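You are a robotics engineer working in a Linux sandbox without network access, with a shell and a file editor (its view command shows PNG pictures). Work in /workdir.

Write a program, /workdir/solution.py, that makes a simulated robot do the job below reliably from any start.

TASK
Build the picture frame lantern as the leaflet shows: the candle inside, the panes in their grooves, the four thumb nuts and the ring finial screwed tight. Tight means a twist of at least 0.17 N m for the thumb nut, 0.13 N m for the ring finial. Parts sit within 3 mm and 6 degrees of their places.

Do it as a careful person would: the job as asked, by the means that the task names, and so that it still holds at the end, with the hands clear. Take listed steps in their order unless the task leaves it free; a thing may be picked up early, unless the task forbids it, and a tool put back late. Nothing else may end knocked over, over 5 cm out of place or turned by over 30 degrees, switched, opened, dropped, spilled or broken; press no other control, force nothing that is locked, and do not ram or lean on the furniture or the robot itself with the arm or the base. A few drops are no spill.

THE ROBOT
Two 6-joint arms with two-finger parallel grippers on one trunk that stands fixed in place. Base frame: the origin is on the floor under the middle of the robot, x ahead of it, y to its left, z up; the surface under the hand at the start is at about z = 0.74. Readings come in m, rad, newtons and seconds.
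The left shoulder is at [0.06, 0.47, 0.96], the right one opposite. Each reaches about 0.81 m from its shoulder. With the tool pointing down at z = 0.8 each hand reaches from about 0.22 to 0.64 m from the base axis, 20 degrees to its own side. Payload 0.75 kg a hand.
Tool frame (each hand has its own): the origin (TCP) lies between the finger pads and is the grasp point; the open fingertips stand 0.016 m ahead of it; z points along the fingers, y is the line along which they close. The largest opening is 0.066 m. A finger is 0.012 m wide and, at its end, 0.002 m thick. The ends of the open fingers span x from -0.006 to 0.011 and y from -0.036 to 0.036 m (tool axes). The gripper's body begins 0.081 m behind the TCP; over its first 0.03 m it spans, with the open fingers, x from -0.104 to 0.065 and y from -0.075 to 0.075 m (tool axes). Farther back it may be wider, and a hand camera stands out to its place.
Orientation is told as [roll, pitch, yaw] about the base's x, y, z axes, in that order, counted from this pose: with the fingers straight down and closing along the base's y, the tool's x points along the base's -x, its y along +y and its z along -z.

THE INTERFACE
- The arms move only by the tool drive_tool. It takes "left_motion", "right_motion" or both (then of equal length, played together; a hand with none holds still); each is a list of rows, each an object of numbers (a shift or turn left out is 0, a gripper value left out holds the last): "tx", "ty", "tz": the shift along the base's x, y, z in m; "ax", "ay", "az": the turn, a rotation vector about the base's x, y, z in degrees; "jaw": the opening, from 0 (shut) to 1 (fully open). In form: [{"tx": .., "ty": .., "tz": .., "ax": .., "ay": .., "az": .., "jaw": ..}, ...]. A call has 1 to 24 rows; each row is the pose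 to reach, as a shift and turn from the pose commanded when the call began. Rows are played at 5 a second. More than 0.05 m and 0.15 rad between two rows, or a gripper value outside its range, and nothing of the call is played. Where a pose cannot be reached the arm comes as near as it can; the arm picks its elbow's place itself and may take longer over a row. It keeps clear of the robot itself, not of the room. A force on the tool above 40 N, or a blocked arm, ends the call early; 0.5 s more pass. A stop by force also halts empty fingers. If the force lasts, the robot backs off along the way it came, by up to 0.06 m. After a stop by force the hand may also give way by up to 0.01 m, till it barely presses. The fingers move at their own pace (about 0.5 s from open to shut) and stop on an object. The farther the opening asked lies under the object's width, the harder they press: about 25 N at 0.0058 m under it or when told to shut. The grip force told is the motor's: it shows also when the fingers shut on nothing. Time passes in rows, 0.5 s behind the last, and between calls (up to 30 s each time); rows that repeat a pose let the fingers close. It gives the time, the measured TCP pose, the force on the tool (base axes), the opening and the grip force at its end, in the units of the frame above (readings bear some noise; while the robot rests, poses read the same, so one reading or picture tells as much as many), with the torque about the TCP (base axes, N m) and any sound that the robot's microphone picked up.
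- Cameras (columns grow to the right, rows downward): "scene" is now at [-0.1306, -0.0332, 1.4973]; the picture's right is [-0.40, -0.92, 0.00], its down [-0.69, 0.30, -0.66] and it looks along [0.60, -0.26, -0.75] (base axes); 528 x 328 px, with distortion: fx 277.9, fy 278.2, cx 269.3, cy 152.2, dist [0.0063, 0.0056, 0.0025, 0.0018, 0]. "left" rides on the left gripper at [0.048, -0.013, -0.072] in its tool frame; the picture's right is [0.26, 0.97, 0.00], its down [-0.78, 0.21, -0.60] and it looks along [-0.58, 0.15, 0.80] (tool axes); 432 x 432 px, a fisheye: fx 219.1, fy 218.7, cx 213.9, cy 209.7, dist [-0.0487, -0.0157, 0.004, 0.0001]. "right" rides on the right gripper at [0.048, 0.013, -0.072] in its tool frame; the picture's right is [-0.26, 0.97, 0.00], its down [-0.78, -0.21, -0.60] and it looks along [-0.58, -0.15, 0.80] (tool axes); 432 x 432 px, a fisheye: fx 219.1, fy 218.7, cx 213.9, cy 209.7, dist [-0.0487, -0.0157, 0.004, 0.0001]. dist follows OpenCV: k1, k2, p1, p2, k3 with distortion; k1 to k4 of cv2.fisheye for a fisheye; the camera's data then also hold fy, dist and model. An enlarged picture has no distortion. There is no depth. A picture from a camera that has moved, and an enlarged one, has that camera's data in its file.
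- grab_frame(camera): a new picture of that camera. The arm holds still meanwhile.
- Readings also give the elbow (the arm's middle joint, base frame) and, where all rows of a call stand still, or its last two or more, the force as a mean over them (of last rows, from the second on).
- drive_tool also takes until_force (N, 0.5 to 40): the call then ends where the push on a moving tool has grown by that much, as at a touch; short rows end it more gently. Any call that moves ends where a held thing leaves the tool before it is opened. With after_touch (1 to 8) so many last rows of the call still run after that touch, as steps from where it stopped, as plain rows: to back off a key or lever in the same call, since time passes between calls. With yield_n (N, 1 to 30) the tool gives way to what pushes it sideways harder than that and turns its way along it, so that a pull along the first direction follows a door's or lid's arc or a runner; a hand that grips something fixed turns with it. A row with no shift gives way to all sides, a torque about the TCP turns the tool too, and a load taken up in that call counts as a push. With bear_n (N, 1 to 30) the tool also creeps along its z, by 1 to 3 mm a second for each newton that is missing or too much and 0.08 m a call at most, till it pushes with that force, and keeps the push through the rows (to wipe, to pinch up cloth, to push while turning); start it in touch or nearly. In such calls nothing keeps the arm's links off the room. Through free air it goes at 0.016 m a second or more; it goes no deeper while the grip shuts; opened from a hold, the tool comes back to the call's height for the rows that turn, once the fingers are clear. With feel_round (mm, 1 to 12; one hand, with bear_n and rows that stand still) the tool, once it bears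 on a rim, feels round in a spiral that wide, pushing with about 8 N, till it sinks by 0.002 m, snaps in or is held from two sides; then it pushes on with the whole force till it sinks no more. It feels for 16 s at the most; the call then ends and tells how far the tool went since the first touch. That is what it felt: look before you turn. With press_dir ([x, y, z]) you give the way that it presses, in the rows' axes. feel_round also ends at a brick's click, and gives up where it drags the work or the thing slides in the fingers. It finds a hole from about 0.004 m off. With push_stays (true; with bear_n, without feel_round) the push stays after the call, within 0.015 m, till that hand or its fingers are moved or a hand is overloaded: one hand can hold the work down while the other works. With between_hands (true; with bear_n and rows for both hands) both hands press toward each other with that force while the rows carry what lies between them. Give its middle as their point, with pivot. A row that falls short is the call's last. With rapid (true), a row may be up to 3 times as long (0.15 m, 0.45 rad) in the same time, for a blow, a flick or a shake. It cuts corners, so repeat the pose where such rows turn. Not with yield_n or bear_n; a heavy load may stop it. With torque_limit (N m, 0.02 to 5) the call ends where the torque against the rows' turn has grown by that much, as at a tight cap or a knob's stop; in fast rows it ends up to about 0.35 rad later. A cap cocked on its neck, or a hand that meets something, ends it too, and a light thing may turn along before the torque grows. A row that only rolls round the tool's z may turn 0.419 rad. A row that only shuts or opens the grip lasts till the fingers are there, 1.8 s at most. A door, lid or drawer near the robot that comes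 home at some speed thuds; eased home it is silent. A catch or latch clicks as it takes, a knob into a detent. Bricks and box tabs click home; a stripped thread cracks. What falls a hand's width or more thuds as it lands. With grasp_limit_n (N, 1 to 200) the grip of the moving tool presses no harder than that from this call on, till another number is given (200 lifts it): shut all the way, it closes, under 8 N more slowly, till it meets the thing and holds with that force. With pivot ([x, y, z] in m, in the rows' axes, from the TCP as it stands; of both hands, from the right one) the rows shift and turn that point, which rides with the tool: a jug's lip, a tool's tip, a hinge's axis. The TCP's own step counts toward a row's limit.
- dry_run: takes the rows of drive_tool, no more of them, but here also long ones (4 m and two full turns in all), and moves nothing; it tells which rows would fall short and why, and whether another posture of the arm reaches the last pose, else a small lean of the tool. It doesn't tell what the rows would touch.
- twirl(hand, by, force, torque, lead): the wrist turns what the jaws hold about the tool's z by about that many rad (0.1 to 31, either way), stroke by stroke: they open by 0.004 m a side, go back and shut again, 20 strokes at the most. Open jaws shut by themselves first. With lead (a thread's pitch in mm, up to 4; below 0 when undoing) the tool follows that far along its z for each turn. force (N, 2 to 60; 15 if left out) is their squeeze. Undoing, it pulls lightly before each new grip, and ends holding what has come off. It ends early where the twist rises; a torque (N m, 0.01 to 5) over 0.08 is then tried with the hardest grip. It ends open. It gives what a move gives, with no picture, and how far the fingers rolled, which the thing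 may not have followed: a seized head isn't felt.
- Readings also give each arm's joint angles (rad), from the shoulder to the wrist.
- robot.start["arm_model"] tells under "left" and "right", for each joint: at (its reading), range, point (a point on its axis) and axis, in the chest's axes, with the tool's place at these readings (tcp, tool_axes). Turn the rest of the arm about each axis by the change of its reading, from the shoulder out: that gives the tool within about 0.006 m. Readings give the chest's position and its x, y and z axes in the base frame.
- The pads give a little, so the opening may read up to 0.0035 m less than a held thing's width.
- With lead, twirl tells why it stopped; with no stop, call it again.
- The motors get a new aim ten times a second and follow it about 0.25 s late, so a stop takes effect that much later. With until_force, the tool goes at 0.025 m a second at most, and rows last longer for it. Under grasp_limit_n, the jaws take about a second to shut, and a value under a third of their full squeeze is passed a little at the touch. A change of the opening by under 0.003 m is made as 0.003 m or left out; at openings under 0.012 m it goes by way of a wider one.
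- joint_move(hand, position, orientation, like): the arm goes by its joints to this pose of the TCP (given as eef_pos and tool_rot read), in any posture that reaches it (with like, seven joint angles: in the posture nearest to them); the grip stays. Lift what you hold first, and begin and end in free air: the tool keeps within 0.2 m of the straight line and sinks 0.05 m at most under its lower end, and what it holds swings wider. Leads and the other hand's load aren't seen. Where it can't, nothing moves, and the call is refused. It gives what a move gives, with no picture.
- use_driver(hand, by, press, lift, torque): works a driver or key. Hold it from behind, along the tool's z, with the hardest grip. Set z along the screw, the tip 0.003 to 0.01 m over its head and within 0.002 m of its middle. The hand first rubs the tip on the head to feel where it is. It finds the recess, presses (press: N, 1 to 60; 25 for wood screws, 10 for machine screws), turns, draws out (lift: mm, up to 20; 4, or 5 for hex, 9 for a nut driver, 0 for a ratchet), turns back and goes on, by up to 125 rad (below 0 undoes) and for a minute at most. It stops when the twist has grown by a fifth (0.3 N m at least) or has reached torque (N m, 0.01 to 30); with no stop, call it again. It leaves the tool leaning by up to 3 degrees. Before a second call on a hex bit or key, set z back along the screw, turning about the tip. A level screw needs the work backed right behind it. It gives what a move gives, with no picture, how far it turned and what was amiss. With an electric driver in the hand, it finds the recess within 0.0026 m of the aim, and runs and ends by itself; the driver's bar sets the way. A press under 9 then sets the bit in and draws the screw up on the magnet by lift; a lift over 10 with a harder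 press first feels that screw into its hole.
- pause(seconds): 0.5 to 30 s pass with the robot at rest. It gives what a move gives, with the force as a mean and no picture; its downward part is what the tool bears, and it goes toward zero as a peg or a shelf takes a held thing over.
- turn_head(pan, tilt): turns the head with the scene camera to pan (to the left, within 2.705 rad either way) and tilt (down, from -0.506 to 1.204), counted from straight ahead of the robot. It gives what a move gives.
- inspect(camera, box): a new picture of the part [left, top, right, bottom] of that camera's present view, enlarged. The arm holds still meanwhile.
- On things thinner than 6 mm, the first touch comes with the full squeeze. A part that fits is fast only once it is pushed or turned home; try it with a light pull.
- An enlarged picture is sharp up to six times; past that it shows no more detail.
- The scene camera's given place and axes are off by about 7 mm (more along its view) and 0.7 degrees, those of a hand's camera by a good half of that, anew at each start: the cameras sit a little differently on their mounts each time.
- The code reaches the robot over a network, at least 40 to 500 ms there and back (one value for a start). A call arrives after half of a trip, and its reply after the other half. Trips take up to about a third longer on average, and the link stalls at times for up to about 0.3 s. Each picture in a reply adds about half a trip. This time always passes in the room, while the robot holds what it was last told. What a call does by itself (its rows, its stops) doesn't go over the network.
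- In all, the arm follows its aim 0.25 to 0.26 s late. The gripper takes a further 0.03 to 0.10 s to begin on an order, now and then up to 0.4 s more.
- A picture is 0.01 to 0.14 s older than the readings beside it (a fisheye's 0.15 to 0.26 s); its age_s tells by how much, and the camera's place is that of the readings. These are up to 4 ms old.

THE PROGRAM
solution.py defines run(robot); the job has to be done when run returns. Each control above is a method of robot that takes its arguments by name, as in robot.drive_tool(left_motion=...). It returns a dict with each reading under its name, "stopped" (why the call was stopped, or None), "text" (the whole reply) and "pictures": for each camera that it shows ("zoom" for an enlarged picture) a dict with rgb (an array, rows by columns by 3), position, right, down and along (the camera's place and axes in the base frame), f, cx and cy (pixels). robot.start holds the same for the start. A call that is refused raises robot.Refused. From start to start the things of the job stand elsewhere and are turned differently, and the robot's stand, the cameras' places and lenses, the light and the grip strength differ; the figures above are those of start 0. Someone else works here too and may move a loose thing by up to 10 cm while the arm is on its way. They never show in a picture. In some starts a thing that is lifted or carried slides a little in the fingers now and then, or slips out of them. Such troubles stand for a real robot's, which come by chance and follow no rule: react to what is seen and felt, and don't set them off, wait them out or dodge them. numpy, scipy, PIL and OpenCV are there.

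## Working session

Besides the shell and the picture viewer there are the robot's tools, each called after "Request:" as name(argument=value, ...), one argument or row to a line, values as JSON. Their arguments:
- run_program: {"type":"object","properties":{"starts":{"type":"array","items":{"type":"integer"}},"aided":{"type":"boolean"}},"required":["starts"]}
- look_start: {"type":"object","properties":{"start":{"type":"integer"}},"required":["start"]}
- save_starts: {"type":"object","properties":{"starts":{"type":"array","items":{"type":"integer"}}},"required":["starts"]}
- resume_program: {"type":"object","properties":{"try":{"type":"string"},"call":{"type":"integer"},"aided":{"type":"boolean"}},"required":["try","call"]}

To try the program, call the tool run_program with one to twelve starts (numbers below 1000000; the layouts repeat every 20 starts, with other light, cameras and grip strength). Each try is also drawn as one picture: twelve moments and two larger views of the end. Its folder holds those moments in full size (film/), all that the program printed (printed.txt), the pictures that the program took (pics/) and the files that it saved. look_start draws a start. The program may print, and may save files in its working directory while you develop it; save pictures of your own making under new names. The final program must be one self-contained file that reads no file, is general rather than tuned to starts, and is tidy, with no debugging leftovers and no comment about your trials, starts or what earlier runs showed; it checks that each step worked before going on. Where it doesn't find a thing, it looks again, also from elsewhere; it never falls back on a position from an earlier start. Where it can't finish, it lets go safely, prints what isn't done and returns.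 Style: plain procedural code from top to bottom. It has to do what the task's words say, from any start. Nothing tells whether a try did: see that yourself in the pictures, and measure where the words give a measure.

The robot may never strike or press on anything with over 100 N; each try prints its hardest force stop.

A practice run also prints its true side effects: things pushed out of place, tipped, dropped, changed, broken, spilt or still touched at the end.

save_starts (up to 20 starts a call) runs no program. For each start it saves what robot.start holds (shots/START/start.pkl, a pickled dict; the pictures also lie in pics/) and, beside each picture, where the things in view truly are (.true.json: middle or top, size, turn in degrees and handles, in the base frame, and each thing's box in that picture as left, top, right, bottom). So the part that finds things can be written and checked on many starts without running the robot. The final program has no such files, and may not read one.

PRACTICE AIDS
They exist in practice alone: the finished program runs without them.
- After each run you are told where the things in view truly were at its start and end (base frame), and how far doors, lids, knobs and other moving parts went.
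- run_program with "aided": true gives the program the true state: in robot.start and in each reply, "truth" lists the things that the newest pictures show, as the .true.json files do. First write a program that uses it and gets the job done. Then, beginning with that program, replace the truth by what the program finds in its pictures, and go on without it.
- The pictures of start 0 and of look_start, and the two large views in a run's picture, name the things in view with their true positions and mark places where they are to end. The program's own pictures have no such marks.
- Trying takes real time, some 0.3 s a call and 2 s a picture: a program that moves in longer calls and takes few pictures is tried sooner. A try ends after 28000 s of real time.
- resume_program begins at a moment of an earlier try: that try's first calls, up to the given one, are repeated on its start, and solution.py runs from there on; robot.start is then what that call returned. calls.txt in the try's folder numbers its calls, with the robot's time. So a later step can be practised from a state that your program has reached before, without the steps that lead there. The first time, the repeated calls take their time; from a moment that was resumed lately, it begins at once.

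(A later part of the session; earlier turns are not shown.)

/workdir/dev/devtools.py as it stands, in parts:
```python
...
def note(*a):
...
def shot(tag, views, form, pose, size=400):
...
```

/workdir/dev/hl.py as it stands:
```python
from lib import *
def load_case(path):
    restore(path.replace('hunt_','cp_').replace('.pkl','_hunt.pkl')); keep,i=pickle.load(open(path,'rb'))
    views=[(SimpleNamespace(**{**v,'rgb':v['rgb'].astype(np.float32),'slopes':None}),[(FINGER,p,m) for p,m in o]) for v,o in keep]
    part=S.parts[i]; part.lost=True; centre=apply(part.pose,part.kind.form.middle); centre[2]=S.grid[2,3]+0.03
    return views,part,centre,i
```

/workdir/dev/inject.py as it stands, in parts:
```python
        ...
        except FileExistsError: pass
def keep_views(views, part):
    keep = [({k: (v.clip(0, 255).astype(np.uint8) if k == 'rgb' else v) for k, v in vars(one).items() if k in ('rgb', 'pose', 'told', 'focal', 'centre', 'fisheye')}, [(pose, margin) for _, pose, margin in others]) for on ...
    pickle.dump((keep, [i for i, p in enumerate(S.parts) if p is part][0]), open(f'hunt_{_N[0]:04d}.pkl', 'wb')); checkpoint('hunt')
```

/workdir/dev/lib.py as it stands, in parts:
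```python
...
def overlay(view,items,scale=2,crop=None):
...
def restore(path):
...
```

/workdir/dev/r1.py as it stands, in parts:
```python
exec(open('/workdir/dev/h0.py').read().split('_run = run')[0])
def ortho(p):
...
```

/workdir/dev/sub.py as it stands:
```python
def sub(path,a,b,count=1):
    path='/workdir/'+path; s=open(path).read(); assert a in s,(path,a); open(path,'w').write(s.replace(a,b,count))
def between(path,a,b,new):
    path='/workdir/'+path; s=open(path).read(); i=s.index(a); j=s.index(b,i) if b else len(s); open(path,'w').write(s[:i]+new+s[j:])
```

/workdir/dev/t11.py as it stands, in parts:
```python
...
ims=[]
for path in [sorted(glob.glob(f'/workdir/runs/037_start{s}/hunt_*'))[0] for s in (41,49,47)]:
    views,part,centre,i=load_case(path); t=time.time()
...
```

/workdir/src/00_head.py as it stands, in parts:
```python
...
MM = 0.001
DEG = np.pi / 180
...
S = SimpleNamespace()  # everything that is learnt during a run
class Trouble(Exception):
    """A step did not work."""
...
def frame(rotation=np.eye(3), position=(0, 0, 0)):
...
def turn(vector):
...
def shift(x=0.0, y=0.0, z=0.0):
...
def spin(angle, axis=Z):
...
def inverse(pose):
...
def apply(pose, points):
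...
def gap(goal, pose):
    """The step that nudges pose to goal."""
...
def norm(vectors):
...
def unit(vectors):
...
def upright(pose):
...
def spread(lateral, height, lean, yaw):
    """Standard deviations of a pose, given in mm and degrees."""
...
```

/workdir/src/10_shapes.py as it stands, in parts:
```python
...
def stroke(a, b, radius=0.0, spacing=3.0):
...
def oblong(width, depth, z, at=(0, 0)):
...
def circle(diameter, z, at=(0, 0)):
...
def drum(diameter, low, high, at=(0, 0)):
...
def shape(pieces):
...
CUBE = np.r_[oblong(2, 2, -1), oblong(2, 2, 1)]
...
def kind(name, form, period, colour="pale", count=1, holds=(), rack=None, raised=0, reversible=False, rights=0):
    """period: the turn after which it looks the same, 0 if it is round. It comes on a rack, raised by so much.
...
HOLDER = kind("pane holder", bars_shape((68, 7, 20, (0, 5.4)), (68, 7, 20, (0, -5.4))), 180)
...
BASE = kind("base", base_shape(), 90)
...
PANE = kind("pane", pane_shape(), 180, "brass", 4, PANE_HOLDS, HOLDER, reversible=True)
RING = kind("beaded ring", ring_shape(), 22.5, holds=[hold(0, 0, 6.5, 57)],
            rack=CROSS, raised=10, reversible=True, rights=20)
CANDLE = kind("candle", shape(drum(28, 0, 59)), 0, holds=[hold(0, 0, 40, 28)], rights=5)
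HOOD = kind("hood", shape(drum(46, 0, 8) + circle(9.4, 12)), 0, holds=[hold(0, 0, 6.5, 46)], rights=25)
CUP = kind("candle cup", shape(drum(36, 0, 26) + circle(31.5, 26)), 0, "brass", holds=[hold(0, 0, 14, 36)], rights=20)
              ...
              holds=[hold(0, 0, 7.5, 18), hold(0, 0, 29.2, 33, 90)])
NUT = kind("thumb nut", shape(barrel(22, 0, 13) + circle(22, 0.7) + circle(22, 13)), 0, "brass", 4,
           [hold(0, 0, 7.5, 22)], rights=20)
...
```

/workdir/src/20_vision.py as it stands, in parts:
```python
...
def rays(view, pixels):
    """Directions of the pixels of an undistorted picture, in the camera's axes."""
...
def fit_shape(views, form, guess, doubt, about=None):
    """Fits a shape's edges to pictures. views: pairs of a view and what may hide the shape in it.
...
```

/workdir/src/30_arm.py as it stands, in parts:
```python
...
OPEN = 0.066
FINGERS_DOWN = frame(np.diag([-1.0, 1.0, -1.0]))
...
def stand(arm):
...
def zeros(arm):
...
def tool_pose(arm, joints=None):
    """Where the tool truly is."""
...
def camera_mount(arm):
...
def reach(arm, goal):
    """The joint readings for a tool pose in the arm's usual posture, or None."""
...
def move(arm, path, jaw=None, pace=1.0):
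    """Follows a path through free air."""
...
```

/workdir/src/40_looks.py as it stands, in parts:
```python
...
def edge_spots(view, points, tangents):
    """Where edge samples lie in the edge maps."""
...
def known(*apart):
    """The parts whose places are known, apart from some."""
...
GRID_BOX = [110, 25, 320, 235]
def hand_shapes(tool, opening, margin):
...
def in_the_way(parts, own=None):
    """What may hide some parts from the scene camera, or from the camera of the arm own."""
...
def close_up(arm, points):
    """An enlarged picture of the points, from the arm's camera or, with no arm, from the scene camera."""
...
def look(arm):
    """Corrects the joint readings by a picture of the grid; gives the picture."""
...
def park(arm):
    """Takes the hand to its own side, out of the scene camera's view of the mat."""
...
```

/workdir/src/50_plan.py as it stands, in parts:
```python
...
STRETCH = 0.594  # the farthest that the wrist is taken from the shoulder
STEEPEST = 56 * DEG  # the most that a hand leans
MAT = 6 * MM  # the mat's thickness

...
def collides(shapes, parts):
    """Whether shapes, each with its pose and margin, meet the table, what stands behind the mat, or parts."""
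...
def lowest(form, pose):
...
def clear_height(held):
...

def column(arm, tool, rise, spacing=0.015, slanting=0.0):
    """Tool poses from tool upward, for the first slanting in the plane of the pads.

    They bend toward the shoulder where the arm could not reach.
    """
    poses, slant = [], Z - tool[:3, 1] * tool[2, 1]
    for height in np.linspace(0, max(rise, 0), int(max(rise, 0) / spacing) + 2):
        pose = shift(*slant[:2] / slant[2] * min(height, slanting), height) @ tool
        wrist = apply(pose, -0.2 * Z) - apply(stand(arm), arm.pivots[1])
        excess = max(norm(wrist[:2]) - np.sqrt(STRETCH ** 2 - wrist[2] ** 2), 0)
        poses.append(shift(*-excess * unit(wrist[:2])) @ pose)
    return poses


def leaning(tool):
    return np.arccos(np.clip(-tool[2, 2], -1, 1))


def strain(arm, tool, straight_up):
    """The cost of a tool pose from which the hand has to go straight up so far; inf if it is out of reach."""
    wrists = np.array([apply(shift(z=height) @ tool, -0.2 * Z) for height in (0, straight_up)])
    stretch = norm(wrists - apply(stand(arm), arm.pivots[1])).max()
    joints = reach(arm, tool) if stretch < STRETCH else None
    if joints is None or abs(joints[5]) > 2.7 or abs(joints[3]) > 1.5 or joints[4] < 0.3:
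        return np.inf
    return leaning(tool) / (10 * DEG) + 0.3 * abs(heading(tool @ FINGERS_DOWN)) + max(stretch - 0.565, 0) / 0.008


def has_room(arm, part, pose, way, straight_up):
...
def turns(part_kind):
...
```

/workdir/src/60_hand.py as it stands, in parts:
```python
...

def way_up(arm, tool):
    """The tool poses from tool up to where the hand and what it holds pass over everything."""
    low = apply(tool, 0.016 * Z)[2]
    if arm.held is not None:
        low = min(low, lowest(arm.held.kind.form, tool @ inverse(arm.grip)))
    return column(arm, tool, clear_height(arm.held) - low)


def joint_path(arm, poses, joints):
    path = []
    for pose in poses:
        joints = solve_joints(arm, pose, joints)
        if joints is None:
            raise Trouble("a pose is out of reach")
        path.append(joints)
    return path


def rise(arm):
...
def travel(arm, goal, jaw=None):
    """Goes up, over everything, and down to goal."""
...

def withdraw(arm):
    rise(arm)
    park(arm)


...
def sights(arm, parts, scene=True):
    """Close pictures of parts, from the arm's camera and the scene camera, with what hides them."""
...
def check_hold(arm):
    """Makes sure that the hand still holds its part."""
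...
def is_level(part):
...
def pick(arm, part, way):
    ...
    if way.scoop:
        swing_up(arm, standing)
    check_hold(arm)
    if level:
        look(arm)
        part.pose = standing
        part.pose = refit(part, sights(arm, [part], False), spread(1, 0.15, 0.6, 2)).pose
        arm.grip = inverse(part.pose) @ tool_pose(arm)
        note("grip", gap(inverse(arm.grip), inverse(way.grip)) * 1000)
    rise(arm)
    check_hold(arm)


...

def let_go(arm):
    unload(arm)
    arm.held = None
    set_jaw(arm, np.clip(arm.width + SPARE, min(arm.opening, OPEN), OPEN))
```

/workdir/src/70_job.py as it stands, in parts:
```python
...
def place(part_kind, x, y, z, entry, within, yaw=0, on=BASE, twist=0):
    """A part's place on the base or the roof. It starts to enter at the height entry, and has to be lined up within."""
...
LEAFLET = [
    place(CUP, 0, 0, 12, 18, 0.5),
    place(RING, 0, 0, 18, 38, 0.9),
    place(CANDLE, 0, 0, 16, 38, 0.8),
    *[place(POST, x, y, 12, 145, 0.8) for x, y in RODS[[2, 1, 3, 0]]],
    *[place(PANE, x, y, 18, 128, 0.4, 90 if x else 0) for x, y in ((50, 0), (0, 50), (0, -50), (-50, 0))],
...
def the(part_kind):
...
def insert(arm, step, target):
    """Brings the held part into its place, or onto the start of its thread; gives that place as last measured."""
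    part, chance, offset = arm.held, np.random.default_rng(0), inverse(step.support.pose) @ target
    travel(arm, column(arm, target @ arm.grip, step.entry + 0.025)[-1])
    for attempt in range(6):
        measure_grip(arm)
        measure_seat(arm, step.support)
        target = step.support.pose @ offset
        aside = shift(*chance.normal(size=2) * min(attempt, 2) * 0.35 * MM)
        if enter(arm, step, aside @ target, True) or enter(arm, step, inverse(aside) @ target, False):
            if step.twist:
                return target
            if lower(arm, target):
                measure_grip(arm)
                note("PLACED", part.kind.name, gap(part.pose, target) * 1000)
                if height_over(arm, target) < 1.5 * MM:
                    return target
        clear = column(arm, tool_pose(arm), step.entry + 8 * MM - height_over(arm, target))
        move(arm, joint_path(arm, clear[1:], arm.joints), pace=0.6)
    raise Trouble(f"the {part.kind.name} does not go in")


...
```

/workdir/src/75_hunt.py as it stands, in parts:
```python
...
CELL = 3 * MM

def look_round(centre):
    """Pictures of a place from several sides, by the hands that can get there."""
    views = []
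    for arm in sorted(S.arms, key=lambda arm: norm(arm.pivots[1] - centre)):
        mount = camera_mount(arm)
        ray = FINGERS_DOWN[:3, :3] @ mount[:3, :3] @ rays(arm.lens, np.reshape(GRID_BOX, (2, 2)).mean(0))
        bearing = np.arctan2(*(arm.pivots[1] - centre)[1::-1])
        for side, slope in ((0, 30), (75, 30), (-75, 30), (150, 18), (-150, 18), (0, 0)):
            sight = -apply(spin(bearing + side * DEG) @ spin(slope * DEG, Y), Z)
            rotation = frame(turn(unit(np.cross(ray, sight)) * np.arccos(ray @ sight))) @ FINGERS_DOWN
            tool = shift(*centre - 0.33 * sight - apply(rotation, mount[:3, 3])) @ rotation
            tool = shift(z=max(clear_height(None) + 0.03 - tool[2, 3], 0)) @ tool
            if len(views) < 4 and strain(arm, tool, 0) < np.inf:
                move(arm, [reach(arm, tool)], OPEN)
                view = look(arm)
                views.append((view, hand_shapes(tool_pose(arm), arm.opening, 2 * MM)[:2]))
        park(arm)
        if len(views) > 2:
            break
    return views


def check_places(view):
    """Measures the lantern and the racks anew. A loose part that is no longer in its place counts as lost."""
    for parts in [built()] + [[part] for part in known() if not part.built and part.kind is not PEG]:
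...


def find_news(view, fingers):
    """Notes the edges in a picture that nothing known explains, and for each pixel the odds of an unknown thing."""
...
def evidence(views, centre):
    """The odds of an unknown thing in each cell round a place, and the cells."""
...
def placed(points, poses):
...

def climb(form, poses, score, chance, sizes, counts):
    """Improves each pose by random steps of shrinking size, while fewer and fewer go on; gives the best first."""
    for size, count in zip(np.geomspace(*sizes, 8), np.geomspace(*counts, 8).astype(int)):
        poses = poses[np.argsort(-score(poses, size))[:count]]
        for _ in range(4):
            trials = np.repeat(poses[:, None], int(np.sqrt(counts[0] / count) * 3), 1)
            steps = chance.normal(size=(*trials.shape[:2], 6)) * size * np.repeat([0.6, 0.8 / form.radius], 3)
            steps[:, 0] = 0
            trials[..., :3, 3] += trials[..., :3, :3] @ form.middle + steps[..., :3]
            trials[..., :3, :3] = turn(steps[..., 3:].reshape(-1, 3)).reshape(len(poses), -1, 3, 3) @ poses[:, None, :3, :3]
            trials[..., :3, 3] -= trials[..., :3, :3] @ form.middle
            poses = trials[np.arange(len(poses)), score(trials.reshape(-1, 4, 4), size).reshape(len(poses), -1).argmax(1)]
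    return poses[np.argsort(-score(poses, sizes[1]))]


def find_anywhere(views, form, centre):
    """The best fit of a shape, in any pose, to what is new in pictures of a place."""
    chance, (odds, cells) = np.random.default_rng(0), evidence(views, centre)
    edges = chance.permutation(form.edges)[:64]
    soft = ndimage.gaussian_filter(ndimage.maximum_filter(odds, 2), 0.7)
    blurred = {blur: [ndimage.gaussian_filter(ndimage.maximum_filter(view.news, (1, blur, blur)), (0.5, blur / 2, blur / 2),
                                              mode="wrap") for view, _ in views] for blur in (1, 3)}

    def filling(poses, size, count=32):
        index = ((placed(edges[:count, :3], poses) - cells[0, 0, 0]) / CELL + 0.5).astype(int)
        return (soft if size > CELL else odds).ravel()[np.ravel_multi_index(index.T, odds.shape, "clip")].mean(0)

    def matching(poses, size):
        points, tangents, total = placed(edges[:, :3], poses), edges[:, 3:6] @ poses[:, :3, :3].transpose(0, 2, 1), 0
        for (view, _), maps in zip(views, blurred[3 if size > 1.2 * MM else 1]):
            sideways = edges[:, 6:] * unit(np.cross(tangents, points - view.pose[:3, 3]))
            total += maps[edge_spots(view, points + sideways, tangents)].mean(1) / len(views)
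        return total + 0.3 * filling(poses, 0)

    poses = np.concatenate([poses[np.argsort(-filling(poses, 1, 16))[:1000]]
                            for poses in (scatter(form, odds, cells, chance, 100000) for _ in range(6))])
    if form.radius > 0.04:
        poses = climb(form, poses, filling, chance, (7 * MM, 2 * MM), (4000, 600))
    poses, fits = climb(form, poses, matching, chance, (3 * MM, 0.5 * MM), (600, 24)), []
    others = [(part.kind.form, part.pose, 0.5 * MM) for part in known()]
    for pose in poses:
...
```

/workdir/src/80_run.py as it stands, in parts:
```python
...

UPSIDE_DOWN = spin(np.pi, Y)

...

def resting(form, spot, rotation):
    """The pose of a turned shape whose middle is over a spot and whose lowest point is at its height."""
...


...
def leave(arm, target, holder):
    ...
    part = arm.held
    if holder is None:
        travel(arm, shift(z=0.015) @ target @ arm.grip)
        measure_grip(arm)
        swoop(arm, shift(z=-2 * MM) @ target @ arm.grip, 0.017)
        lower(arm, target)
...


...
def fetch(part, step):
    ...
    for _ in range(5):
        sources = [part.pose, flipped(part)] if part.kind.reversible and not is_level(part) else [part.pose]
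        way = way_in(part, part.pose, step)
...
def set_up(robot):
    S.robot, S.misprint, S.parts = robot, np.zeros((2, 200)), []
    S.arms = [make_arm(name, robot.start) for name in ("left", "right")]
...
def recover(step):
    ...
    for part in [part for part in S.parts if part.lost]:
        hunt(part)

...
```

View /tmp/m.png

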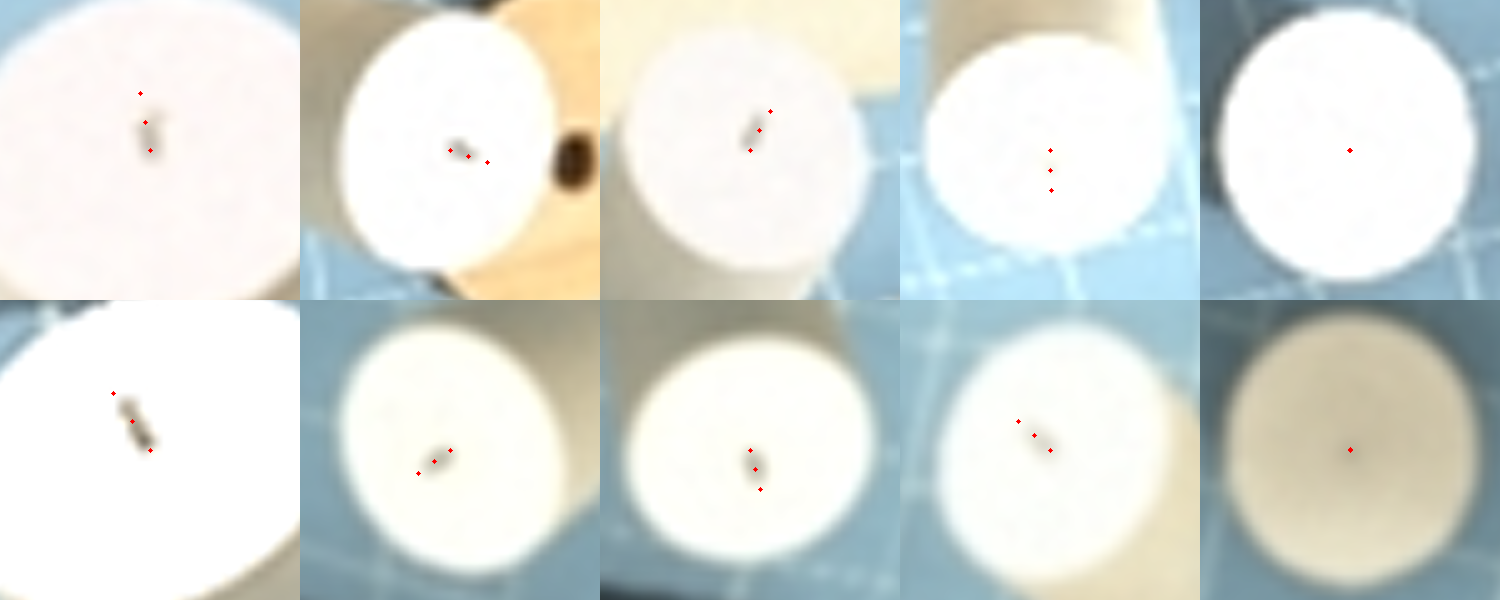

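```bash
cd /workdir; cat > /tmp/e.py <<'EOF'
import sys; sys.path.insert(0,'/workdir/dev')
from sub import *
between('src/75_hunt.py','def look_round','def check_places','''def viewpoints(centre):
    """Takes the hands to poses from which they see a place from several sides, and yields the arm at each."""
    count = 0
    for arm in sorted(S.arms, key=lambda arm: norm(arm.pivots[1] - centre)):
        mount = camera_mount(arm)
        ray = FINGERS_DOWN[:3, :3] @ mount[:3, :3] @ rays(arm.lens, np.reshape(GRID_BOX, (2, 2)).mean(0))
        bearing = np.arctan2(*(arm.pivots[1] - centre)[1::-1])
        for side, slope in ((0, 30), (75, 30), (-75, 30), (150, 18), (-150, 18), (0, 0), (40, 42), (-40, 42)):
            sight = -apply(spin(bearing + side * DEG) @ spin(slope * DEG, Y), Z)
            rotation = frame(turn(unit(np.cross(ray, sight)) * np.arccos(ray @ sight))) @ FINGERS_DOWN
            tool = shift(*centre - 0.33 * sight - apply(rotation, mount[:3, 3])) @ rotation
            tool = shift(z=max(clear_height(None) + 0.03 - tool[2, 3], 0)) @ tool
            if count < 4 and strain(arm, tool, 0) < np.inf:
                move(arm, [reach(arm, tool)], OPEN)
                count += 1
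                yield arm
        park(arm)
        if count > 2:
            return


''')
between('src/75_hunt.py','def climb','','''def climb(form, poses, score, chance, sizes, counts):
    """Improves unlike poses by random steps of shrinking size, while fewer and fewer go on; gives the best first."""
    for size, count in zip(np.geomspace(*sizes, 8), np.geomspace(*counts, 8).astype(int)):
        poses = poses[np.argsort(-score(poses, size))]
        extents = (placed(form.corners[::len(form.corners) // 40 | 1], poses) @ CUBE.T).max(1)
        unlike = np.unique(extents // (2 * size + 3 * MM), axis=0, return_index=True)[1]
        poses = poses[np.sort(unlike)[:count]]
        for _ in range(4):
            trials = np.repeat(poses[:, None], int(np.sqrt(counts[0] / count) * 3), 1)
            steps = chance.normal(size=(*trials.shape[:2], 6)) * size * np.repeat([0.6, 0.8 / form.radius], 3)
            steps[:, 0] = 0
            trials[..., :3, 3] += trials[..., :3, :3] @ form.middle + steps[..., :3]
            turned = turn(steps[..., 3:].reshape(-1, 3)).reshape(len(poses), -1, 3, 3)
            trials[..., :3, :3] = turned @ poses[:, None, :3, :3]
            trials[..., :3, 3] -= trials[..., :3, :3] @ form.middle
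            scores = score(trials.reshape(-1, 4, 4), size).reshape(len(poses), -1)
            poses = trials[np.arange(len(poses)), scores.argmax(1)]
    return poses[np.argsort(-score(poses, sizes[1]))]


def find_anywhere(views, form, centre, guesses):
    """The best fit of a shape, near one of the guesses or in any other pose, to what is new in pictures of a place."""
    chance, (odds, cells) = np.random.default_rng(len(S.arms[0].sightings) + S.hunts), evidence(views, centre)
    edges = chance.permutation(form.edges)[:64]
    soft = ndimage.gaussian_filter(ndimage.maximum_filter(odds, 2), 0.7)
    blurred = {blur: [ndimage.gaussian_filter(ndimage.maximum_filter(view.news, (1, blur, blur)),
                                              (0.5, blur / 2, blur / 2), mode="wrap") for view, _ in views]
               for blur in (1, 3)}

    def filling(poses, size, count=32):
        index = ((placed(edges[:count, :3], poses) - cells[0, 0, 0]) / CELL + 0.5).astype(int)
        return (soft if size > CELL else odds).ravel()[np.ravel_multi_index(index.T, odds.shape, "clip")].mean(0)

    def matching(poses, size):
        points, tangents, total = placed(edges[:, :3], poses), edges[:, 3:6] @ poses[:, :3, :3].transpose(0, 2, 1), 0
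        for (view, _), maps in zip(views, blurred[3 if size > 1.2 * MM else 1]):
            sideways = edges[:, 6:] * unit(np.cross(tangents, points - view.pose[:3, 3]))
            total += maps[edge_spots(view, points + sideways, tangents)].mean(1) / len(views)
        return total + 0.3 * filling(poses, 0)

    poses = np.concatenate([poses[np.argsort(-filling(poses, 1, 16))[:1000]]
                            for poses in (scatter(form, odds, cells, chance, 100000) for _ in range(6))])
    if form.radius > 0.04:
        poses = climb(form, poses, filling, chance, (7 * MM, 2 * MM), (4000, 600))
    poses = climb(form, poses, matching, chance, (3 * MM, 0.5 * MM), (600, 24))
    others = [(part.kind.form, part.pose, 0.5 * MM) for part in known()]
    views = [(view, others + fingers) for view, fingers in views]
    fits = [fit_shape(views, form, pose, spread(1.5, 1.5, 2, 2)) for pose in [*poses, *guesses]]
    for fit in fits:
        fit.novelty = matching(fit.pose[None], 0)[0]
        fit.merit = fit.share * min(fit.count / 150, 1) * np.sqrt(np.clip(fit.novelty / 0.5, 0, 1.5))
    return max(fits, key=lambda fit: fit.merit)


def flipped(form, pose):
    return pose @ shift(*form.middle) @ spin(np.pi, Y) @ shift(*-form.middle)


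def confirm(part):
    """Measures a found part in close pictures from several sides, and tells its ends apart."""
    form, views = part.kind.form, []
    for arm in viewpoints(apply(part.pose, form.middle)):
        look(arm)
        views += sights(arm, [part], False)
    views.append((close_up(None, apply(part.pose, form.corners)), in_the_way([part])))
    fits = [fit_shape(views, form, pose, spread(1.5, 1.5, 2, 2)) for pose in (part.pose, flipped(form, part.pose))]
    fit = max(fits, key=lambda fit: (fit.share - 0.4) * fit.count + 10 * fit.pose[2, 2])
    note("CONFIRM", part.kind.name, [((one.share - 0.4) * one.count, one.pose[2, 2]) for one in fits], fit.shares, (apply(fit.pose, form.middle) - [0, 0, S.grid[2, 3]]) * 1000, fit.pose[:3, 2])
    shot("confirm", views, form, fit.pose)
    part.pose = flipped(form, fit.pose) if part.kind.reversible and fit.pose[2, 2] < 0 else fit.pose
    if is_level(part) and abs(part.pose[2, 3] - S.grid[2, 3]) < MM:
        part.pose = shift(z=S.grid[2, 3] - part.pose[2, 3]) @ upright(part.pose)
    part.heights = [part.pose[2, 3]]
    part.lost = fit.share < (0.3 if part.kind is RING else 0.42)


def hunt(part, seat):
    """Looks for a lost part where it was last and in its seat, then all over the mat."""
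    last = apply(part.pose, part.kind.form.middle)
    places = np.linspace(S.mat[np.argsort(S.mat[:, 1])[:2]].mean(0), S.mat[np.argsort(S.mat[:, 1])[2:]].mean(0), 9)[1::2]
    guesses = [seat] + [holder.pose for holder in known() if holder.kind is HOLDER and part.kind is PANE]
    for centre in [last, *places[np.argsort(norm(places - last))]]:
        centre, S.hunts = np.r_[centre[:2], S.grid[2, 3] + 0.03], S.hunts + 1
        views = [(S.overview, [])] + [(look(arm), hand_shapes(tool_pose(arm), arm.opening, 2 * MM)[:2])
                                      for arm in viewpoints(centre)]
        for view, fingers in views:
            find_news(view, fingers)
        fit = find_anywhere(views, part.kind.form, centre, guesses)
        note("HUNT", part.kind.name, centre * 1000, fit.share, fit.novelty, fit.merit, fit.pose[:3, 3] * 1000, fit.pose[:3, 2])
        keep_views(views, part)
        if fit.merit > 0.33:
            part.pose = fit.pose
            confirm(part)
            if not part.lost:
                return
''')
between('src/80_run.py','UPSIDE_DOWN =','def resting','')
sub('src/80_run.py','flipped(part)]','flipped(part.kind.form, part.pose)]')
sub('src/80_run.py','        hunt(part)','        hunt(part, step.support.pose @ step.pose)')
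sub('src/80_run.py','S.robot, S.misprint, S.parts = robot, np.zeros((2, 200)), []','S.robot, S.misprint, S.parts, S.hunts = robot, np.zeros((2, 200)), [], 0')
sub('src/75_hunt.py','len(S.arms[0].sightings) + S.hunts','S.hunts')
sub('src/10_shapes.py','shape(drum(28, 0, 59))','shape(drum(28, 0, 59) + stroke(59.5 * Z, 65 * Z, 0.5, 0.7))')
sub('src/10_shapes.py','shape(drum(46, 0, 8) + circle(9.4, 12))','shape(drum(46, 0, 8) + circle(9.4, 12) + circle(7, 0))')
sub('src/10_shapes.py','circle(22, 0.7) + circle(22, 13))','circle(22, 0.7) + circle(22, 13) + circle(6.5, 0))')
EOF
python3 /tmp/e.py; python3 - <<'EOF'
import re
s=open('/workdir/dev/inject.py').read()
i=s.index('def keep_views'); kv=s[i:]
open('/workdir/dev/inject.py','w').write(s[:i])
open('/workdir/dev/devtools.py','a').write(kv)
open('/workdir/dev/lib.py','a').write('def keep_views(*a): pass\nS.hunts=0\n')
EOF
cat > dev/t12.py <<'EOF'
from hl import *
out=[]
for s in map(int,sys.argv[1:]):
    found={}
    for path in sorted(glob.glob(f'/workdir/runs/037_start{s}/hunt_*')):
        views,part,centre,i=load_case(path); t=time.time()
        for j,pose in found.items():
            if j!=i and S.parts[j].lost: S.parts[j].pose=pose; S.parts[j].lost=False
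        for v,f in views: find_news(v,f)
        fit=find_anywhere(views,part.kind.form,centre,[h.pose for h in known() if h.kind is HOLDER and part.kind is PANE])
        form=part.kind.form; others=[(p.kind.form,p.pose,0.5*MM) for p in known()]; vs=[(v,others+f) for v,f in views]
        fits = [fit_shape(vs, form, pose, spread(1.5, 1.5, 2, 2)) for pose in (fit.pose, flipped(form, fit.pose))]
        mid=apply(fit.pose,part.kind.form.middle)-[0,0,S.grid[2,3]]
        print(s,path[-8:-4],f'{part.kind.name:12s}',len(views),f'{time.time()-t:.0f}s share {fit.share:.2f} nov {fit.novelty:.2f} merit {fit.merit:.2f}',(mid*1000).round(),fit.pose[:3,2],'|',[(round((f.share-0.4)*f.count),round(float(f.pose[2,2]),1)) for f in fits],'lost',sum(p.lost for p in S.parts),flush=True)
        if fit.merit>0.33: found[i]=fit.pose
        ims=[overlay(v,[(part.kind.form,fit.pose,[])],crop=200) for v,f in views[:3]]
        ims=[im if im.shape[0]==200 else np.zeros((200,200,3),np.uint8) for im in ims]
        im=np.concatenate(ims+[0*ims[0]]*(3-len(ims)),1); cv2.putText(im,f'{s} {part.kind.name} {fit.share:.2f} {fit.novelty:.2f}',(3,14),0,0.5,(255,255,0),1)
        cv2.imwrite(f'/tmp/h/{s}_{path[-8:-4]}.png',im[...,::-1])
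EOF
cd dev; export OMP_NUM_THREADS=1 OPENBLAS_NUM_THREADS=1; python3 t12.py 40 41 42 43 44 45 > /tmp/a.txt 2>&1 & cd /workdir/dev; python3 t12.py 46 47 48 49 50 51 > /tmp/b.txt 2>&1; wait; cat /tmp/a.txt /tmp/b.txt
```

```text
40 0101 pane         5 10s share 0.60 nov 0.50 merit 0.60 [ 638. -364.   -5.] [ 1.    0.01 -0.01] | [(183, -0.0), (183, 0.0)] lost 1
40 0138 post         5 9s share 0.61 nov 0.69 merit 0.72 [ 449. -341.   10.] [ 0.98 -0.19 -0.01] | [(98, -0.0), (93, 0.0)] lost 1
40 0188 candle       5 7s share 0.70 nov 0.72 merit 0.84 [278. -39.  30.] [ 0.01  0.   -1.  ] | [(129, -1.0), (118, 1.0)] lost 1
40 0229 ring finial  5 8s share 0.64 nov 0.91 merit 0.78 [297. -86.  23.] [0.01 0.   1.  ] | [(103, 1.0), (-56, -1.0)] lost 1
41 0100 pane         3 7s share 0.65 nov 0.88 merit 0.79 [ 425. -270.   35.] [-0.97  0.24  0.  ] | [(144, 0.0), (144, -0.0)] lost 1
41 0138 post         5 8s share 0.69 nov 0.76 merit 0.85 [ 368. -412.   58.] [-0.  0.  1.] | [(207, 1.0), (169, -1.0)] lost 1
41 0182 beaded ring  4 8s share 0.39 nov 0.53 merit 0.40 [ 448. -136.   25.] [-0.   -0.04  1.  ] | [(-9, 1.0), (-9, -1.0)] lost 1
41 0222 hood         4 7s share 0.72 nov 0.94 merit 0.88 [288.  12.   4.] [-0.    0.01 -1.  ] | [(117, -1.0), (107, 1.0)] lost 1
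42 0096 post         3 6s share 0.56 nov 0.85 merit 0.69 [ 494. -266.   61.] [ 0.15  0.42 -0.9 ] | [(59, -0.9), (46, 0.9)] lost 1
42 0133 ring finial  5 8s share 0.57 nov 0.85 merit 0.70 [322. -76.   7.] [ 0.98  0.08 -0.2 ] | [(72, -0.2), (-86, 0.3)] lost 1
42 0167 pane         3 7s share 0.42 nov 0.65 merit 0.47 [ 566. -449.   41.] [-0.46  0.38  0.8 ] | [(1, 0.8), (1, -0.8)] lost 1
42 0218 candle       5 7s share 0.22 nov 0.21 merit 0.14 [405. -95.  51.] [ 0.09  0.23 -0.97] | [(-60, -1.0), (-75, 1.0)] lost 1
43 0095 pane         2 6s share 0.67 nov 0.91 merit 0.82 [ 454. -278.   43.] [ 0.64  0.77 -0.  ] | [(97, -0.0), (97, 0.0)] lost 1
43 0142 crown plate  3 7s share 0.74 nov 0.82 merit 0.91 [459.  39.  47.] [ 0.55 -0.14 -0.82] | [(148, -0.8), (187, 0.8)] lost 2
43 0179 thumb nut    5 6s share 0.60 nov 1.04 merit 0.73 [ 284. -473.    7.] [ 0.02 -0.07  1.  ] | [(72, 1.0), (32, -1.0)] lost 2
43 0213 pane         4 8s share 0.38 nov 0.47 merit 0.37 [ 497. -376.   74.] [-0.   -0.12 -0.99] | [(-10, -1.0), (-10, 1.0)] lost 2
44 0092 roof         3 8s share 0.62 nov 0.84 merit 0.76 [476.  42.  35.] [0. 0. 1.] | [(191, 1.0), (-119, -1.0)] lost 1
44 0139 candle cup   5 10s share 0.62 nov 0.82 merit 0.76 [337. 144.  18.] [-0.27  0.96  0.  ] | [(127, -0.0), (118, -0.0)] lost 1
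44 0180 thumb nut    5 9s share 0.60 nov 0.51 merit 0.61 [ 368. -291.  123.] [-0.   -0.01 -1.  ] | [(63, -1.0), (101, 1.0)] lost 1
44 0215 pane         5 10s share 0.67 nov 0.60 merit 0.73 [ 482. -309.   54.] [0. 0. 1.] | [(186, 1.0), (186, -1.0)] lost 1
45 0098 ring finial  5 9s share 0.65 nov 0.91 merit 0.80 [293. -90.  23.] [0.01 0.   1.  ] | [(108, 1.0), (-63, -1.0)] lost 1
45 0135 post         5 9s share 0.58 nov 0.72 merit 0.70 [ 424. -390.   10.] [0.28 0.96 0.01] | [(93, 0.0), (95, -0.0)] lost 1
45 0182 candle       5 9s share 0.64 nov 0.84 merit 0.79 [357. 185.  30.] [-0. -0.  1.] | [(117, 1.0), (121, -1.0)] lost 1
45 0219 pane         5 10s share 0.62 nov 0.53 merit 0.64 [ 494. -376.   54.] [-0.   -0.03  1.  ] | [(149, 1.0), (149, -1.0)] lost 1
46 0102 roof         4 10s share 0.59 nov 0.76 merit 0.72 [ 451. -158.   52.] [ 0. -0.  1.] | [(206, 1.0), (-150, -1.0)] lost 1
46 0138 pane         5 9s share 0.60 nov 0.60 merit 0.65 [ 485. -325.   54.] [0.   0.03 1.  ] | [(130, 1.0), (130, -1.0)] lost 1
46 0181 candle cup   5 8s share 0.64 nov 0.91 merit 0.78 [294. 177.  12.] [-0.01 -0.    1.  ] | [(175, 1.0), (114, -1.0)] lost 1
46 0218 thumb nut    5 6s share 0.60 nov 1.02 merit 0.73 [ 280. -483.    6.] [ 0.05 -0.02  1.  ] | [(68, 1.0), (33, -1.0)] lost 1
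47 0096 pane         5 10s share 0.68 nov 0.93 merit 0.84 [ 436. -250.   15.] [ 0.62 -0.77 -0.16] | [(284, -0.2), (284, 0.2)] lost 1
47 0147 crown plate  5 10s share 0.73 nov 0.88 merit 0.90 [ 375. -119.   19.] [-0.15  0.08  0.98] | [(327, 1.0), (248, -1.0)] lost 1
47 0184 thumb nut    5 7s share 0.66 nov 1.03 merit 0.81 [ 274. -306.    6.] [ 0.01 -0.02  1.  ] | [(85, 1.0), (38, -1.0)] lost 1
47 0221 pane         3 7s share 0.59 nov 0.78 merit 0.72 [457. -78.  32.] [ 0.49  0.86 -0.12] | [(106, -0.1), (106, 0.1)] lost 1
48 0116 pane         3 7s share 0.67 nov 0.92 merit 0.82 [ 507. -220.   44.] [ 0.04 -0.59 -0.81] | [(150, -0.8), (150, 0.8)] lost 1
48 0154 thumb nut    5 7s share 0.73 nov 0.98 merit 0.89 [ 327. -243.    7.] [0.01 0.03 1.  ] | [(92, 1.0), (48, -1.0)] lost 1
48 0185 pane         2 6s share 0.62 nov 0.85 merit 0.76 [ 589. -133.    0.] [-0.17 -0.99  0.03] | [(81, 0.0), (81, -0.0)] lost 1
48 0219 crown plate  3 7s share 0.75 nov 0.89 merit 0.92 [482. 170.  16.] [0. 0. 1.] | [(222, 1.0), (157, -1.0)] lost 1
49 0099 hood         4 7s share 0.51 nov 0.51 merit 0.52 [ 429. -131.   24.] [ 0.06  0.05 -1.  ] | [(36, -1.0), (25, 1.0)] lost 1
49 0136 post         5 8s share 0.65 nov 0.61 merit 0.72 [ 449. -350.   57.] [-0. -0.  1.] | [(147, 1.0), (117, -1.0)] lost 1
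49 0173 beaded ring  3 7s share 0.38 nov 0.65 merit 0.43 [378.   3.  15.] [-0.  0.  1.] | [(-9, 1.0), (-9, -1.0)] lost 1
49 0210 pane         5 9s share 0.57 nov 0.63 merit 0.65 [ 497. -487.   54.] [ 0.   -0.06 -1.  ] | [(123, -1.0), (123, 1.0)] lost 1
50 0099 hood         4 7s share 0.77 nov 0.82 merit 0.94 [296.  16.   4.] [ 0.02 -0.01 -1.  ] | [(136, -1.0), (129, 1.0)] lost 1
50 0134 pane         3 8s share 0.65 nov 0.26 merit 0.47 [ 496. -311.   54.] [-0.01 -0.05  1.  ] | [(71, 1.0), (71, -1.0)] lost 1
50 0175 beaded ring  4 9s share 0.39 nov 0.65 merit 0.45 [454. -91.  25.] [ 0.03 -0.05 -1.  ] | [(-5, -1.0), (-5, 1.0)] lost 1
50 0211 post         5 9s share 0.73 nov 0.76 merit 0.90 [ 459. -196.   76.] [-0.  0.  1.] | [(196, 1.0), (155, -1.0)] lost 1
51 0103 thumb nut    5 7s share 0.71 nov 1.07 merit 0.87 [ 280. -431.    7.] [ 0.05 -0.03  1.  ] | [(103, 1.0), (60, -1.0)] lost 1
51 0136 pane         3 9s share 0.42 nov 0.62 merit 0.46 [ 435. -368.   55.] [0.04 0.1  0.99] | [(8, 1.0), (8, -1.0)] lost 1
51 0191 candle cup   5 9s share 0.57 nov 0.89 merit 0.70 [259.  44.  12.] [-0.    0.02  1.  ] | [(116, 1.0), (60, -1.0)] lost 1
51 0231 roof         4 9s share 0.67 nov 0.59 merit 0.74 [ 438. -132.   39.] [-0.52 -0.66 -0.54] | [(168, -0.5), (-181, 0.5)] lost 1
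```

```bash
cd /workdir; cat > /tmp/e.py <<'EOF'
import sys; sys.path.insert(0,'/workdir/dev')
from sub import *
sub('src/75_hunt.py','(fit.share - 0.4) * fit.count + 10 * fit.pose[2, 2]','(fit.share - 0.3) * fit.count + 15 * fit.pose[2, 2]')
sub('src/75_hunt.py','((one.share - 0.4)','((one.share - 0.3)')
between('src/50_plan.py','def column','def leaning','''def drawn_in(arm, tool):
    """A tool pose, shifted toward the shoulder if the arm could not reach it."""
    wrist = apply(tool, -0.2 * Z) - apply(stand(arm), arm.pivots[1])
    excess = max(norm(wrist[:2]) - np.sqrt(STRETCH ** 2 - wrist[2] ** 2), 0)
    return shift(*-excess * unit(wrist[:2])) @ tool


def column(arm, tool, rise, spacing=0.015, slanting=0.0):
    """Tool poses from tool upward, for the first slanting in the plane of the pads."""
    slant = Z - tool[:3, 1] * tool[2, 1]
    return [drawn_in(arm, shift(*slant[:2] / slant[2] * min(height, slanting), height) @ tool)
            for height in np.linspace(0, max(rise, 0), int(max(rise, 0) / spacing) + 2)]


''')
sub('src/50_plan.py','''    if joints is None or abs(joints[5]) > 2.7 or abs(joints[3]) > 1.5 or joints[4] < 0.3:
        return np.inf
''','''    if joints is None or abs(joints[5]) > 2.7 or abs(joints[3]) > 1.5 or joints[4] < 0.3:
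        return np.inf
    if apply(tool, GRIPPER_BODY)[:, 0].min() < TRUNK and tool[2, 3] < 0.9:
        return np.inf
''')
sub('src/50_plan.py','''MAT = 6 * MM''','''TRUNK = 0.175  # how far ahead the robot's own body reaches
GRIPPER_BODY = np.r_[oblong(169, 64, -81, (-19.5, 0)), oblong(54, 150, -111)] * MM
MAT = 6 * MM''')
between('src/60_hand.py','def way_up','def joint_path','''def way_up(arm, tool, spacing=0.015):
    """The tool poses from tool up to where the hand and what it holds pass over everything."""
    low = apply(tool, 0.016 * Z)[2]
    if arm.held is not None:
        low = min(low, lowest(arm.held.kind.form, tool @ inverse(arm.grip)))
    return column(arm, tool, clear_height(arm.held) - low, spacing)


''')
sub('src/60_hand.py','''def withdraw(arm):''','''def safe_height(arm, tool):
    """How low the tool can safely carry its part at the place and in the turn of a pose."""
    poses = way_up(arm, shift(z=S.grid[2, 3] - tool[2, 3]) @ tool, 8 * MM)
    for pose in poses[::-1]:
        shapes = hand_shapes(pose, arm.opening, 0.012) + [(arm.held.kind.bulk, pose @ inverse(arm.grip), 0.012)]
        if collides(shapes, known(arm.held)):
            break
    return min(pose[2, 3] + 0.02, poses[-1][2, 3])


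def carry(arm, goal):
    """Takes the held part to goal, no higher than need be and round the lantern's open top, in case it falls."""
    start, end, centre = tool_pose(arm), reach(arm, goal), the(BASE).pose[:2, 3]
    if end is None:
        raise Trouble("a pose is out of reach")
    line = np.linspace(start[:2, 3], goal[:2, 3], 200) - centre
    line = centre + unit(line) * np.maximum(norm(line), min(0.07, *norm(line[[0, -1]])))[:, None]
    length = np.r_[0, np.cumsum(norm(np.diff(line, axis=0)))]
    count = int(max(length[-1] / 0.015, abs(end - arm.joints).max() / 0.12)) + 2
    stations = np.array([tool_pose(arm, joints) for joints in np.linspace(arm.joints, end, count)])
    for axis in (0, 1):
        stations[:, axis, 3] = np.interp(np.linspace(0, length[-1], count), length, line[:, axis])
    heights = np.array([safe_height(arm, tool) for tool in stations])
    heights[[0, -1]] = np.maximum(heights[[0, -1]], [start[2, 3], goal[2, 3]])
    apart = abs(np.subtract.outer(*[np.linspace(0, length[-1], count)] * 2))
    heights = (heights - 1.5 * (apart - 0.016).clip(0)).max(1)
    stations[:, 2, 3] = np.minimum(np.maximum.accumulate(heights), np.maximum.accumulate(heights[::-1])[::-1])
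    poses = (column(arm, start, stations[0, 2, 3] - start[2, 3])[1:] + [drawn_in(arm, tool) for tool in stations[1:-1]]
             + column(arm, goal, stations[-1, 2, 3] - goal[2, 3])[::-1])
    note("carry", arm.held.kind.name, np.array([lowest(arm.held.kind.form, pose @ inverse(arm.grip)) - S.grid[2, 3] for pose in stations[::2]]) * 1000)
    move(arm, joint_path(arm, poses, arm.joints))
    check_hold(arm)


def withdraw(arm):''')
sub('src/60_hand.py','''        note("grip", gap(inverse(arm.grip), inverse(way.grip)) * 1000)
    rise(arm)
    check_hold(arm)
''','''        note("grip", gap(inverse(arm.grip), inverse(way.grip)) * 1000)
''')
sub('src/70_job.py','travel(arm, column(arm, target @ arm.grip, step.entry + 0.025)[-1])','carry(arm, column(arm, target @ arm.grip, step.entry + 0.025)[-1])')
sub('src/80_run.py','travel(arm, shift(z=0.015) @ target @ arm.grip)','carry(arm, shift(z=0.02) @ target @ arm.grip)')
sub('src/80_run.py','shift(z=-2 * MM) @ target @ arm.grip, 0.017)','shift(z=-2 * MM) @ target @ arm.grip, 0.022)')
sub('src/80_run.py','''        let_go(arm)
    withdraw(arm)
    if arm.held is None:
        return
    part, S.overview''','''        let_go(arm)
        return withdraw(arm)
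    part, S.overview''')
EOF
python3 /tmp/e.py; cat dev/t6.py; ls runs/034_start24/cp_* | head -50 | xargs -n1 basename | tr '\n' ' '
```

```text
from replay import *
v=panorama_of('025_start5'); lib.note=lambda *a:0
survey(v); parts=S.parts
restore('/workdir/runs/025_start5/cp_0449_step11.pkl'); S.parts=parts; S.overview=v
for a in S.arms: a.width=0; a.held=None
pickle.dump(0,open('/tmp/x','wb'))
lib.note=note
lib.withdraw=lambda a:0; lib.panorama=lambda: v
class Stop(Exception): pass
def fpick(arm,part,way): arm.held=part; arm.grip=way.grip
def fleave(arm,target,holder): arm.held.pose=target; arm.held=None
lib.pick=fpick; lib.leave=fleave
print('shortfall',shortfall(S.builder)*1000); carry_along(built(),shift(*shortfall(S.builder))@the(BASE).pose)
g=rod_hold(shift(-0.018,-0.015)@the(BASE).pose); print(g[0].name,g[1][:3,3],leaning(g[1])/DEG)
for step in LEAFLET:
    t=time.time(); step.support=the(step.on)
    part=min((p for p in S.parts if p.kind is step.kind and not p.built),key=lambda p:norm(p.pose[:3,3]-the(BASE).pose[:3,3]))
    part.pose=upright(part.pose)
    try: target=fetch(part,step)
    except Trouble as e: print(e); target=step.support.pose@step.pose
    part.pose=target; part.built=True; S.builder.held=None; print('   ',round(time.time()-t,1),'s')
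cp_0141_hunt.pkl cp_0183_fetched.pkl cp_0199_step1.pkl cp_0211_fetched.pkl cp_0226_step2.pkl cp_0266_fetched.pkl cp_0281_step3.pkl cp_0290_fetched.pkl cp_0310_step4.pkl cp_0319_fetched.pkl cp_0338_step5.pkl cp_0348_fetched.pkl cp_0367_step6.pkl cp_0377_fetched.pkl cp_0396_step7.pkl cp_0406_fetched.pkl cp_0428_step8.pkl cp_0438_fetched.pkl cp_0456_step9.pkl cp_0467_fetched.pkl cp_0485_step10.pkl cp_0495_fetched.pkl cp_0515_step11.pkl cp_0560_fetched.pkl cp_0575_step12.pkl cp_0584_fetched.pkl cp_0615_screw.pkl cp_0663_step13.pkl cp_0676_fetched.pkl cp_0687_screw.pkl cp_0739_step14.pkl cp_0751_fetched.pkl cp_0763_screw.pkl cp_0811_step15.pkl cp_0825_fetched.pkl cp_0845_screw.pkl cp_0896_step16.pkl cp_0908_fetched.pkl cp_0932_step17.pkl cp_0943_fetched.pkl cp_0958_step18.pkl cp_0995_hunt.pkl cp_1032_hunt.pkl cp_1069_hunt.pkl cp_1106_hunt.pkl cp_1143_hunt.pkl cp_1180_hunt.pkl 
```

```bash
cd /workdir/dev; cat > t14.py <<'EOF'
from lib import *
import lib
def fmove(arm,path,*a,**k):
    p=np.array([arm.joints,*path]); P=np.array([tool_pose(arm,j)[:3,3] for j in p])
    print('   n',len(p),'maxjump',abs(np.diff(p,axis=0)).max(0),'len',norm(np.diff(P,axis=0)).sum().round(2),'xmax',P[:,0].max().round(3))
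lib.move=fmove
for i,path in enumerate(sorted(glob.glob('/workdir/runs/034_start24/cp_*fetched*'))):
    restore(path); step=LEAFLET[i]; arm=S.builder; part=arm.held
    for a in S.arms:
        if a.held is not None: a.held=[p for p in S.parts if p is a.held][0]
    target=the(step.on).pose@step.pose
    target=min([target@t for t in turns(part.kind)],key=lambda t:strain(arm,t@arm.grip,0.03))
    t=time.time(); carry(arm,column(arm,target@arm.grip,step.entry+0.025)[-1]); print('   ',round(time.time()-t,2),'s')
EOF
python3 t14.py
```

```text
carry candle cup [165.21 165.22 165.24 165.26 165.27 165.29 170.1  170.11 170.11 149.7 ]
   n 27 maxjump [0.03 0.05 0.1  0.   0.06 0.03] len 0.39 xmax 0.439
    0.68 s
carry beaded ring [162.41 162.38 162.36 170.11 170.12 170.13 152.18]
   n 20 maxjump [0.03 0.06 0.11 0.   0.07 0.01] len 0.27 xmax 0.438
    0.38 s
carry candle [162.17 162.19 162.2  162.22 162.24 162.25 169.94 169.96 169.96 150.42]
   n 26 maxjump [0.03 0.04 0.08 0.   0.06 0.03] len 0.37 xmax 0.439
    0.7 s
carry post [165.13 165.14 169.96 169.97 169.95 169.97 169.98 169.98 169.96 169.99]
   n 22 maxjump [0.03 0.05 0.08 0.01 0.03 0.03] len 0.27 xmax 0.508
    0.57 s
carry post [164.48 164.5  164.53 164.56 164.59 169.97 170.  ]
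   n 16 maxjump [0.02 0.05 0.09 0.   0.04 0.02] len 0.18 xmax 0.489
    0.53 s
carry post [166.21 166.21 166.22 166.23 166.25 166.26 169.96 169.97 169.97 169.96 169.98]
   n 24 maxjump [0.05 0.06 0.09 0.   0.03 0.05] len 0.31 xmax 0.389
    0.69 s
carry post [166.21 166.24 166.27 166.29 166.32 166.34 166.37 166.39 169.93 169.95]
   n 21 maxjump [0.05 0.03 0.05 0.   0.02 0.05] len 0.26 xmax 0.39
    0.7 s
carry pane [163.5  163.47 163.36 163.27 170.07 170.06 170.11 170.17 170.23]
   n 20 maxjump [0.02 0.01 0.04 0.   0.03 0.11] len 0.15 xmax 0.521
    0.41 s
carry pane [165.77 165.8  165.78 165.75 165.73 170.02 170.02 169.98 169.99 170.01 170.04]
   n 25 maxjump [0.03 0.07 0.12 0.   0.05 0.03] len 0.31 xmax 0.491
    0.58 s
carry pane [163.8  163.83 163.84 163.82 163.81 163.81 163.82 170.03]
   n 19 maxjump [0.03 0.02 0.04 0.   0.03 0.03] len 0.24 xmax 0.49
    0.6 s
carry pane [163.87 163.9  163.92 163.91 163.89 163.87 163.85 163.85 169.99 170.   170.01 170.02]
   n 27 maxjump [0.04 0.03 0.04 0.   0.03 0.1 ] len 0.35 xmax 0.49
    0.67 s
carry crown plate [162.42 162.44 162.47 162.51 162.54 169.91 169.96 169.97 169.97 169.96 169.99 169.97]
   n 25 maxjump [0.03 0.06 0.11 0.   0.05 0.03] len 0.32 xmax 0.44
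    0.56 s
carry thumb nut [166.18 166.19 166.21 166.22 170.66 170.67 170.65 170.67 170.67 169.72 169.7  169.71]
   n 26 maxjump [0.03 0.05 0.09 0.   0.04 0.03] len 0.34 xmax 0.489
    0.5 s
carry thumb nut [173.33 173.34 173.35 173.37 173.38 173.39 173.4  173.41 175.05]
   n 20 maxjump [0.01 0.05 0.09 0.   0.04 0.01] len 0.25 xmax 0.49
    0.6 s
carry thumb nut [171.14 171.16 171.17 171.19 171.21 171.22 171.24 171.25 171.27 171.29 175.14 175.14]
   n 25 maxjump [0.05 0.05 0.08 0.   0.03 0.05] len 0.32 xmax 0.393
    0.73 s
carry thumb nut [172.24 172.27 172.29 172.31 172.34 172.36 172.38 172.41 172.43 175.17]
   n 22 maxjump [0.06 0.04 0.06 0.   0.02 0.06] len 0.29 xmax 0.387
    0.73 s
carry roof [163.21 163.28 175.7  175.65 175.7  175.77 175.73]
   n 15 maxjump [0.01 0.09 0.18 0.02 0.08 0.04] len 0.19 xmax 0.488
    0.32 s
carry hood [218.07 218.08 218.08 218.08 218.08 218.08 218.08 223.62 223.62]
   n 19 maxjump [0.03 0.03 0.05 0.   0.02 0.03] len 0.23 xmax 0.437
    0.61 s
```

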